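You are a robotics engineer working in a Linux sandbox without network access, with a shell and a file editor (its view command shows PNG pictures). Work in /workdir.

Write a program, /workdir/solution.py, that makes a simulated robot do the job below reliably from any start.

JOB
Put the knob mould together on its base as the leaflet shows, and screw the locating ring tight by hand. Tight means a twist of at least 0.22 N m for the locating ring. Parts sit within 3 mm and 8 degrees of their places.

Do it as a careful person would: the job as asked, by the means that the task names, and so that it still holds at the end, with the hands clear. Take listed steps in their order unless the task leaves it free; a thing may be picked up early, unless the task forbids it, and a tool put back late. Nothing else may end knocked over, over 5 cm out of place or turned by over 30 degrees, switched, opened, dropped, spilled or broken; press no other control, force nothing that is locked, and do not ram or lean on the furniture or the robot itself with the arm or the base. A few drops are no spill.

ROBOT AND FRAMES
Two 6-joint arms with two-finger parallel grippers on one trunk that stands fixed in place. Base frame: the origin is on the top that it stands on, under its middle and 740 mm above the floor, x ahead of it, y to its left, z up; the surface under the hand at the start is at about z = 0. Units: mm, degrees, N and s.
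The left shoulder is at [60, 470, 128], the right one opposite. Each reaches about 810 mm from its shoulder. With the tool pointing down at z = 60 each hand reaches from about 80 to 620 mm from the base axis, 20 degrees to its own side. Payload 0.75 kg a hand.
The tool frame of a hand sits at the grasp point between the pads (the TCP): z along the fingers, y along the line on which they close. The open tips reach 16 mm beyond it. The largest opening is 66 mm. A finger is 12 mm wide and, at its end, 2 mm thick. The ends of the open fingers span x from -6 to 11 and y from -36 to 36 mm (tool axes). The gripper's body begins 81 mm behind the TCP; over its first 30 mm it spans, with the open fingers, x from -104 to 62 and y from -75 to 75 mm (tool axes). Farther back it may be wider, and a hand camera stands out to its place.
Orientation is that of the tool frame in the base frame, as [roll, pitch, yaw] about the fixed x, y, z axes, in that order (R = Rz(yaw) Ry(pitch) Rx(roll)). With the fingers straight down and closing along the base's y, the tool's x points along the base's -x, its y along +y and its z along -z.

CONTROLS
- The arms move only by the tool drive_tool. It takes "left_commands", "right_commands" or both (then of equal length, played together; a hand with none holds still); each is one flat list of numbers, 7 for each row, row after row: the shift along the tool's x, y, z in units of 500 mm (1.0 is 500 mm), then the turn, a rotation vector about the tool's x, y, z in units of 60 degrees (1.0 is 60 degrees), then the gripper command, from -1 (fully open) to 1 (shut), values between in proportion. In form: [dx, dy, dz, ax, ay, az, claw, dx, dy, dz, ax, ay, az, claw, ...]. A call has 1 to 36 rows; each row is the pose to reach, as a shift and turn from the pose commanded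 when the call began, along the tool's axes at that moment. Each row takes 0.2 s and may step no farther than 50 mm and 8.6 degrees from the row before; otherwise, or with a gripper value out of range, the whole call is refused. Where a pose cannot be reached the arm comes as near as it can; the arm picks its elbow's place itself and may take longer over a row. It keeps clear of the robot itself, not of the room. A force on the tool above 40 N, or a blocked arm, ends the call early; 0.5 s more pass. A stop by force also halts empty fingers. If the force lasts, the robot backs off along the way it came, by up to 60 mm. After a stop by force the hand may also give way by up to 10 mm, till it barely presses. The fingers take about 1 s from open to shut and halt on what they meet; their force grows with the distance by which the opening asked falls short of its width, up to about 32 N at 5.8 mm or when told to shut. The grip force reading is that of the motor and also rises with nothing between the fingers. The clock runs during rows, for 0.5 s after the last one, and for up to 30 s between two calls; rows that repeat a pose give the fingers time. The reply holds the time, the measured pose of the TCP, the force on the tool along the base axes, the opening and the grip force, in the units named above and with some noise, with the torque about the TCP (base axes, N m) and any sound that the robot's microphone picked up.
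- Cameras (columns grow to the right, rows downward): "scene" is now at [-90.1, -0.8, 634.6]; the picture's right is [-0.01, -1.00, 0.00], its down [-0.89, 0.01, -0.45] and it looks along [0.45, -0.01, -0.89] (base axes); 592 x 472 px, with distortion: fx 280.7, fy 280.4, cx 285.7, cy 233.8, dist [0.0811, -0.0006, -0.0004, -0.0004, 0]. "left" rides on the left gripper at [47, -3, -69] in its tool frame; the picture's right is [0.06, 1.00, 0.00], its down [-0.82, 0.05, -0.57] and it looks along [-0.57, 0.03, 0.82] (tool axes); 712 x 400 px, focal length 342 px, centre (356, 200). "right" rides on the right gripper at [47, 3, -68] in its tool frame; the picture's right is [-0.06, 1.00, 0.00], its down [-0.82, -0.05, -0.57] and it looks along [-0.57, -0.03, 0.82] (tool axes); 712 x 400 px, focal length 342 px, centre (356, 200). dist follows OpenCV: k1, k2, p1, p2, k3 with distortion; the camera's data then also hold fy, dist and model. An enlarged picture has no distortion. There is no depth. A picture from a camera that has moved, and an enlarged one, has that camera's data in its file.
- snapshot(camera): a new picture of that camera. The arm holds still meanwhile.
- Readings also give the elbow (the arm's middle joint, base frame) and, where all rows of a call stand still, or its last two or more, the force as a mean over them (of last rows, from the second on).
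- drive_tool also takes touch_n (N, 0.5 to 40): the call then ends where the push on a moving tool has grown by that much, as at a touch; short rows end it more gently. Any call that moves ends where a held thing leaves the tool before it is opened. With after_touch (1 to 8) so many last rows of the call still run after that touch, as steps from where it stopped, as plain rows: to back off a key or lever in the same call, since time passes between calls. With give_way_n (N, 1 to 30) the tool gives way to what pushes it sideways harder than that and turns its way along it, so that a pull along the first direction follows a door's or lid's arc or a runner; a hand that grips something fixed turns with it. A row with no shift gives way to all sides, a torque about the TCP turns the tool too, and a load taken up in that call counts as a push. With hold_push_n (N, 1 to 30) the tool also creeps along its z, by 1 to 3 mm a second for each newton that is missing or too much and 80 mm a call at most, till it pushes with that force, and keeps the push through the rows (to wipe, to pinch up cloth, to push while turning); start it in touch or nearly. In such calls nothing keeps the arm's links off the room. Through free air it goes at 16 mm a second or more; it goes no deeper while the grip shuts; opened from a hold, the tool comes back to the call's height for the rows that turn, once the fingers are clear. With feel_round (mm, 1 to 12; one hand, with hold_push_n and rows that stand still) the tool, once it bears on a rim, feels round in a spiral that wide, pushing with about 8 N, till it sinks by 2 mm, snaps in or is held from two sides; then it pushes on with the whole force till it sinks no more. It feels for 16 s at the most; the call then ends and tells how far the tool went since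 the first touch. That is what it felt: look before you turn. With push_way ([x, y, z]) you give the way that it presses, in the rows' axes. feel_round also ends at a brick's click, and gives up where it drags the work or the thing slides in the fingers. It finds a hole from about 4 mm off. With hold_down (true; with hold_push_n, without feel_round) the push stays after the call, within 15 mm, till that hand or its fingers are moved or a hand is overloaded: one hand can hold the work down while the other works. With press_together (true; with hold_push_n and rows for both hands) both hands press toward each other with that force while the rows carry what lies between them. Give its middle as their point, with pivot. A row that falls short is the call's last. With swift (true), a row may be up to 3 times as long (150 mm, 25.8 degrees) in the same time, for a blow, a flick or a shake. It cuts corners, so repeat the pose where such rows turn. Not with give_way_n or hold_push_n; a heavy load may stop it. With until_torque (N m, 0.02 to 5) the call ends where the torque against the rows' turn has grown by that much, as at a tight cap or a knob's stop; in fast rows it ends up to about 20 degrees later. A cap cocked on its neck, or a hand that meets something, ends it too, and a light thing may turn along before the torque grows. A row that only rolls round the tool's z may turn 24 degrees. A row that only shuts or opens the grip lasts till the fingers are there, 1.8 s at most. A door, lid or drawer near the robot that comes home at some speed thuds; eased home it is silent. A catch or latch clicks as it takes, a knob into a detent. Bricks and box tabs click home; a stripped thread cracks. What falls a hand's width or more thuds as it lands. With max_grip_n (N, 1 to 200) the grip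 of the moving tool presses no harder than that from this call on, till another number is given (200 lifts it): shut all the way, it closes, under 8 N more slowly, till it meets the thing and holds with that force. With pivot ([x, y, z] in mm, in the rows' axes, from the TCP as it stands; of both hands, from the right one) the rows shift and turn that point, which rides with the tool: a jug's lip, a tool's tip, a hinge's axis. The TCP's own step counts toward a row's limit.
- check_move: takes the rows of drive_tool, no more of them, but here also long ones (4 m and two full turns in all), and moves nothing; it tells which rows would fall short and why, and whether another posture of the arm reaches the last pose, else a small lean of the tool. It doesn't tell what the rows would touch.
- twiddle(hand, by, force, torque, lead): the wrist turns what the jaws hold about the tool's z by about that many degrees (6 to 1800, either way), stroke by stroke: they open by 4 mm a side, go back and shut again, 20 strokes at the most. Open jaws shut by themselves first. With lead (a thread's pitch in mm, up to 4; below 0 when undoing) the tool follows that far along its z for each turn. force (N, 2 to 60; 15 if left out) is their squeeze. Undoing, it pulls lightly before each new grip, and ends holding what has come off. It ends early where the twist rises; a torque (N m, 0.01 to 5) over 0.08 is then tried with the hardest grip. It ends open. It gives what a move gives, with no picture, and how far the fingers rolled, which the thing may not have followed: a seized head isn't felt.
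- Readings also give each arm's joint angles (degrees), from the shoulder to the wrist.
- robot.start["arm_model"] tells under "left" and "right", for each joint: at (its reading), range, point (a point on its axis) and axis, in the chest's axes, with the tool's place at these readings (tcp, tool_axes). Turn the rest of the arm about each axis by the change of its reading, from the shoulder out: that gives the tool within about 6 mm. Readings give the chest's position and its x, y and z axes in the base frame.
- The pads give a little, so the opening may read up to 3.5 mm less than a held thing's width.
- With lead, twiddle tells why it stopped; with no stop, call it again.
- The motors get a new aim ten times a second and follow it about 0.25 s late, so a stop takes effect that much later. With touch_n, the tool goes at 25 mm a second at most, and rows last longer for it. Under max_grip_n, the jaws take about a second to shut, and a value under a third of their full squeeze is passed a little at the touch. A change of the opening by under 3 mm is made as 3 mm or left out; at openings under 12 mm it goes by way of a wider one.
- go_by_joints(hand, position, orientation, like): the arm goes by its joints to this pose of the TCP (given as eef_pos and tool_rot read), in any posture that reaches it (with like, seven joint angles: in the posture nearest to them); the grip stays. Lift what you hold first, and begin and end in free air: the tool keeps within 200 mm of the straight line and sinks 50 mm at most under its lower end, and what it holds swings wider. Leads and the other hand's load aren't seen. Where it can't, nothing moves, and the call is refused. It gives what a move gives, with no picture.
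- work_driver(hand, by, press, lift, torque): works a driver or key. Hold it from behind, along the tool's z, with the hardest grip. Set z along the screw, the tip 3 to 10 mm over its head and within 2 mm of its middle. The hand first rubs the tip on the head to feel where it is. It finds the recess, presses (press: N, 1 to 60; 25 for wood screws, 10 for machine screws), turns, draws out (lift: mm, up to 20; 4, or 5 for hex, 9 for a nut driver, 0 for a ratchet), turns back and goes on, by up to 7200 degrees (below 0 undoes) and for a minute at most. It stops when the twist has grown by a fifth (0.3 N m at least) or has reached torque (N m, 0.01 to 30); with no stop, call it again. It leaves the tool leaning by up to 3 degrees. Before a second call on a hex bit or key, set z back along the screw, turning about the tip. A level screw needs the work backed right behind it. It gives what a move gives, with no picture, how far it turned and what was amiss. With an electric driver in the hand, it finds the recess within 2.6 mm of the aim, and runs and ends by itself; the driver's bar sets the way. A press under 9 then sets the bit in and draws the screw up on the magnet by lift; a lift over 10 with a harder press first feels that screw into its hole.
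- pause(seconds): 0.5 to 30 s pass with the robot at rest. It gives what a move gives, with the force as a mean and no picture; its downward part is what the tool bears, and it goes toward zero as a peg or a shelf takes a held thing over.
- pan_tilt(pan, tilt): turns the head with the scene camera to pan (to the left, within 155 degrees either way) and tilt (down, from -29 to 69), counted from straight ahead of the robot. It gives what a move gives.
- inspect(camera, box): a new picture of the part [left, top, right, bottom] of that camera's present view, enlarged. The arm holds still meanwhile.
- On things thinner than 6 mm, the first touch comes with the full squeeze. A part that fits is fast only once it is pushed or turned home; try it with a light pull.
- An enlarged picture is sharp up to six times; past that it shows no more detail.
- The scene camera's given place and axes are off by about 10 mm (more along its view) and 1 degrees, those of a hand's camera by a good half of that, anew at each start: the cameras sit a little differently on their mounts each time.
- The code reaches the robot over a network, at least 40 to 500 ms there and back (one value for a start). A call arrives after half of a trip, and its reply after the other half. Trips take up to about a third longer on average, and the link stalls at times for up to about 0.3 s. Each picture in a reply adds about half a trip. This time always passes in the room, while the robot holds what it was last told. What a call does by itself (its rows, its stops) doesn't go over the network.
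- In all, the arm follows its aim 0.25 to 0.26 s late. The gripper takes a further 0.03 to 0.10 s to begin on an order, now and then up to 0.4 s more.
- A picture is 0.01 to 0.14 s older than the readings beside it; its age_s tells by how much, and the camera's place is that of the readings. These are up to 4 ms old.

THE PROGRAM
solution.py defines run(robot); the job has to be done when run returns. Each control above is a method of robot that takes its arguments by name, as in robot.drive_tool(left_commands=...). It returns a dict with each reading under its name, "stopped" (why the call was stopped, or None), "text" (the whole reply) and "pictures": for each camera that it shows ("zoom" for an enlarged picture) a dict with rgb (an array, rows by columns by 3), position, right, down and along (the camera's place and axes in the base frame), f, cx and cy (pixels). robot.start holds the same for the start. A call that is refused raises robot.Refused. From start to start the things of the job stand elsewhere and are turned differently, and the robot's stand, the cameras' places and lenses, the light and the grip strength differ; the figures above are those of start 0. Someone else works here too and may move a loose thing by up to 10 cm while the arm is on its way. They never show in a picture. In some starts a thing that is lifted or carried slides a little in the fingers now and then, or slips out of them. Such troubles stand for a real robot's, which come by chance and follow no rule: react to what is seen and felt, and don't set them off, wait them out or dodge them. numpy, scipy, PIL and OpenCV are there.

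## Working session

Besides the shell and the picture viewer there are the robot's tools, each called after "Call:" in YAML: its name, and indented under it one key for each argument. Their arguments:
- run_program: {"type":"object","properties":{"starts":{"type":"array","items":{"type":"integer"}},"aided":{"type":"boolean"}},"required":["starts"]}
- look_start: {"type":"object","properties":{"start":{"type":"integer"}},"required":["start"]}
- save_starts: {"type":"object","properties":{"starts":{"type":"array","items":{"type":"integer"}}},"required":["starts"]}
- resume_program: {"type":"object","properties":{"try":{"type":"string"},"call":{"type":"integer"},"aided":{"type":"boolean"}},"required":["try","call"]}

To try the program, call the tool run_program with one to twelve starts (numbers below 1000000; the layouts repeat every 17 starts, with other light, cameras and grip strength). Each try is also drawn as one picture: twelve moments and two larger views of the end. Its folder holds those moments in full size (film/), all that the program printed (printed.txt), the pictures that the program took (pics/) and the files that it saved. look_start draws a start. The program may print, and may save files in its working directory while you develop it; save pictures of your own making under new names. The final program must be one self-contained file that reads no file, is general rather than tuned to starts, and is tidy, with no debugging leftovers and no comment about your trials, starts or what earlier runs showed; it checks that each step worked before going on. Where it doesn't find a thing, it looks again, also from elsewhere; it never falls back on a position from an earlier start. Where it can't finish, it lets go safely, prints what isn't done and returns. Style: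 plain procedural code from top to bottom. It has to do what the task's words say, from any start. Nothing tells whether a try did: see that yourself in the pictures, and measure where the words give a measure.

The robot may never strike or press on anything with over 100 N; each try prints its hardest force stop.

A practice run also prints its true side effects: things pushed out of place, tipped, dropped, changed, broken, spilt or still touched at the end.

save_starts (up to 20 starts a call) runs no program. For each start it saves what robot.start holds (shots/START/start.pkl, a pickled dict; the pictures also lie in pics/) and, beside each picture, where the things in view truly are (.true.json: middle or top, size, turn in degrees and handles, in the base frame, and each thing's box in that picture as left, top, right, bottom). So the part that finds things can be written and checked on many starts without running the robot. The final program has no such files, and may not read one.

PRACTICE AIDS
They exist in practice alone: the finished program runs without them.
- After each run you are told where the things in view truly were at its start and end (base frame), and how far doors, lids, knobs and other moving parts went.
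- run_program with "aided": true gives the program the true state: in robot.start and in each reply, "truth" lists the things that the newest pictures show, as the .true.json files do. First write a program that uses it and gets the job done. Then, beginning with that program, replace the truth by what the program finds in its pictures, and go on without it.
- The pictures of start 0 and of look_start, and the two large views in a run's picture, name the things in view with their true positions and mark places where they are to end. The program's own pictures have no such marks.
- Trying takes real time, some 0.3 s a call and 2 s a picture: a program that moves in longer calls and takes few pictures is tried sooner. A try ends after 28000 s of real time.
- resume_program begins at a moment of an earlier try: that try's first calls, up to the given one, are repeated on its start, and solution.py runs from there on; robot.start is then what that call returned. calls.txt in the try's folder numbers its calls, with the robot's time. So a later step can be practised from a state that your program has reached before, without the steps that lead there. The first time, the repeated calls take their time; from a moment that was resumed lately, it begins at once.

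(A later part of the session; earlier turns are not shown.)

View /tmp/m.jpg

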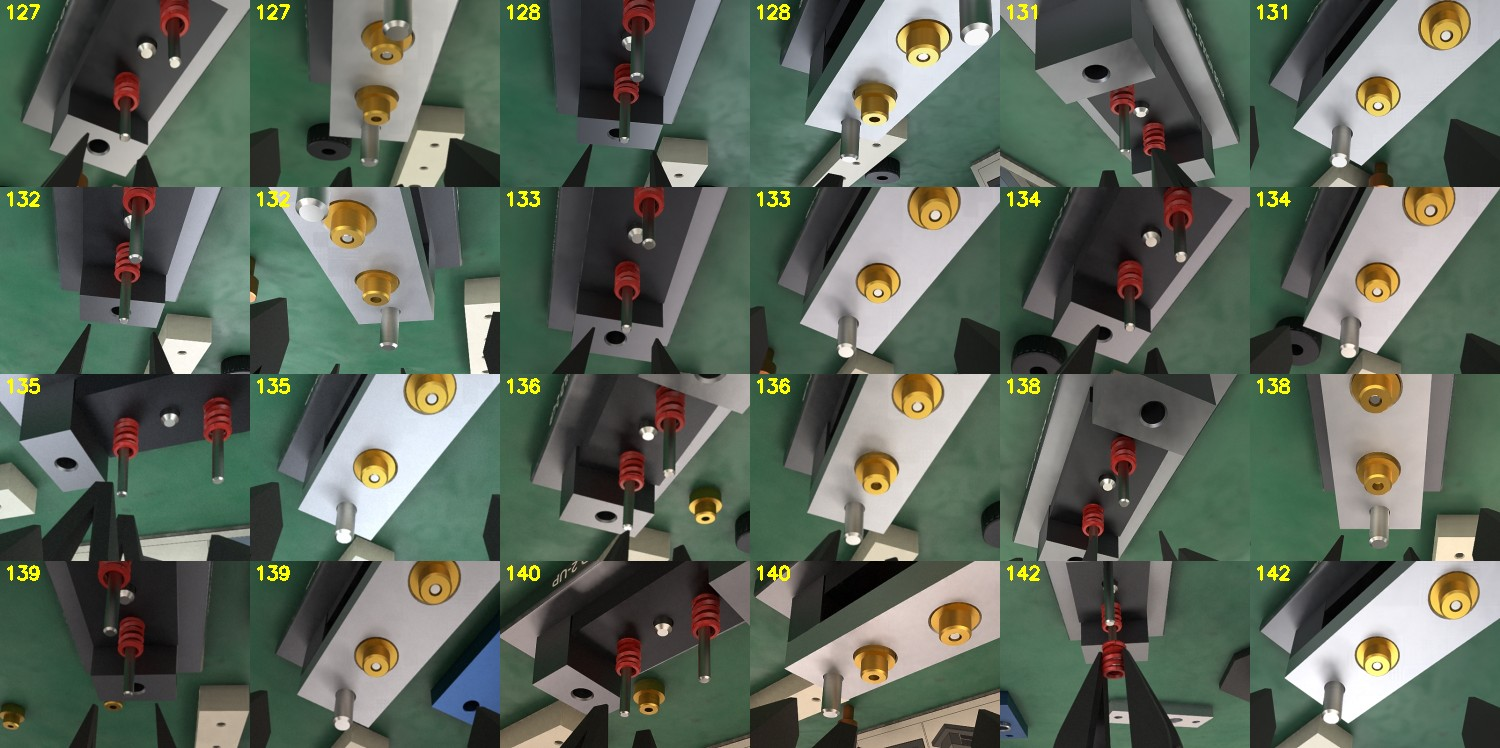

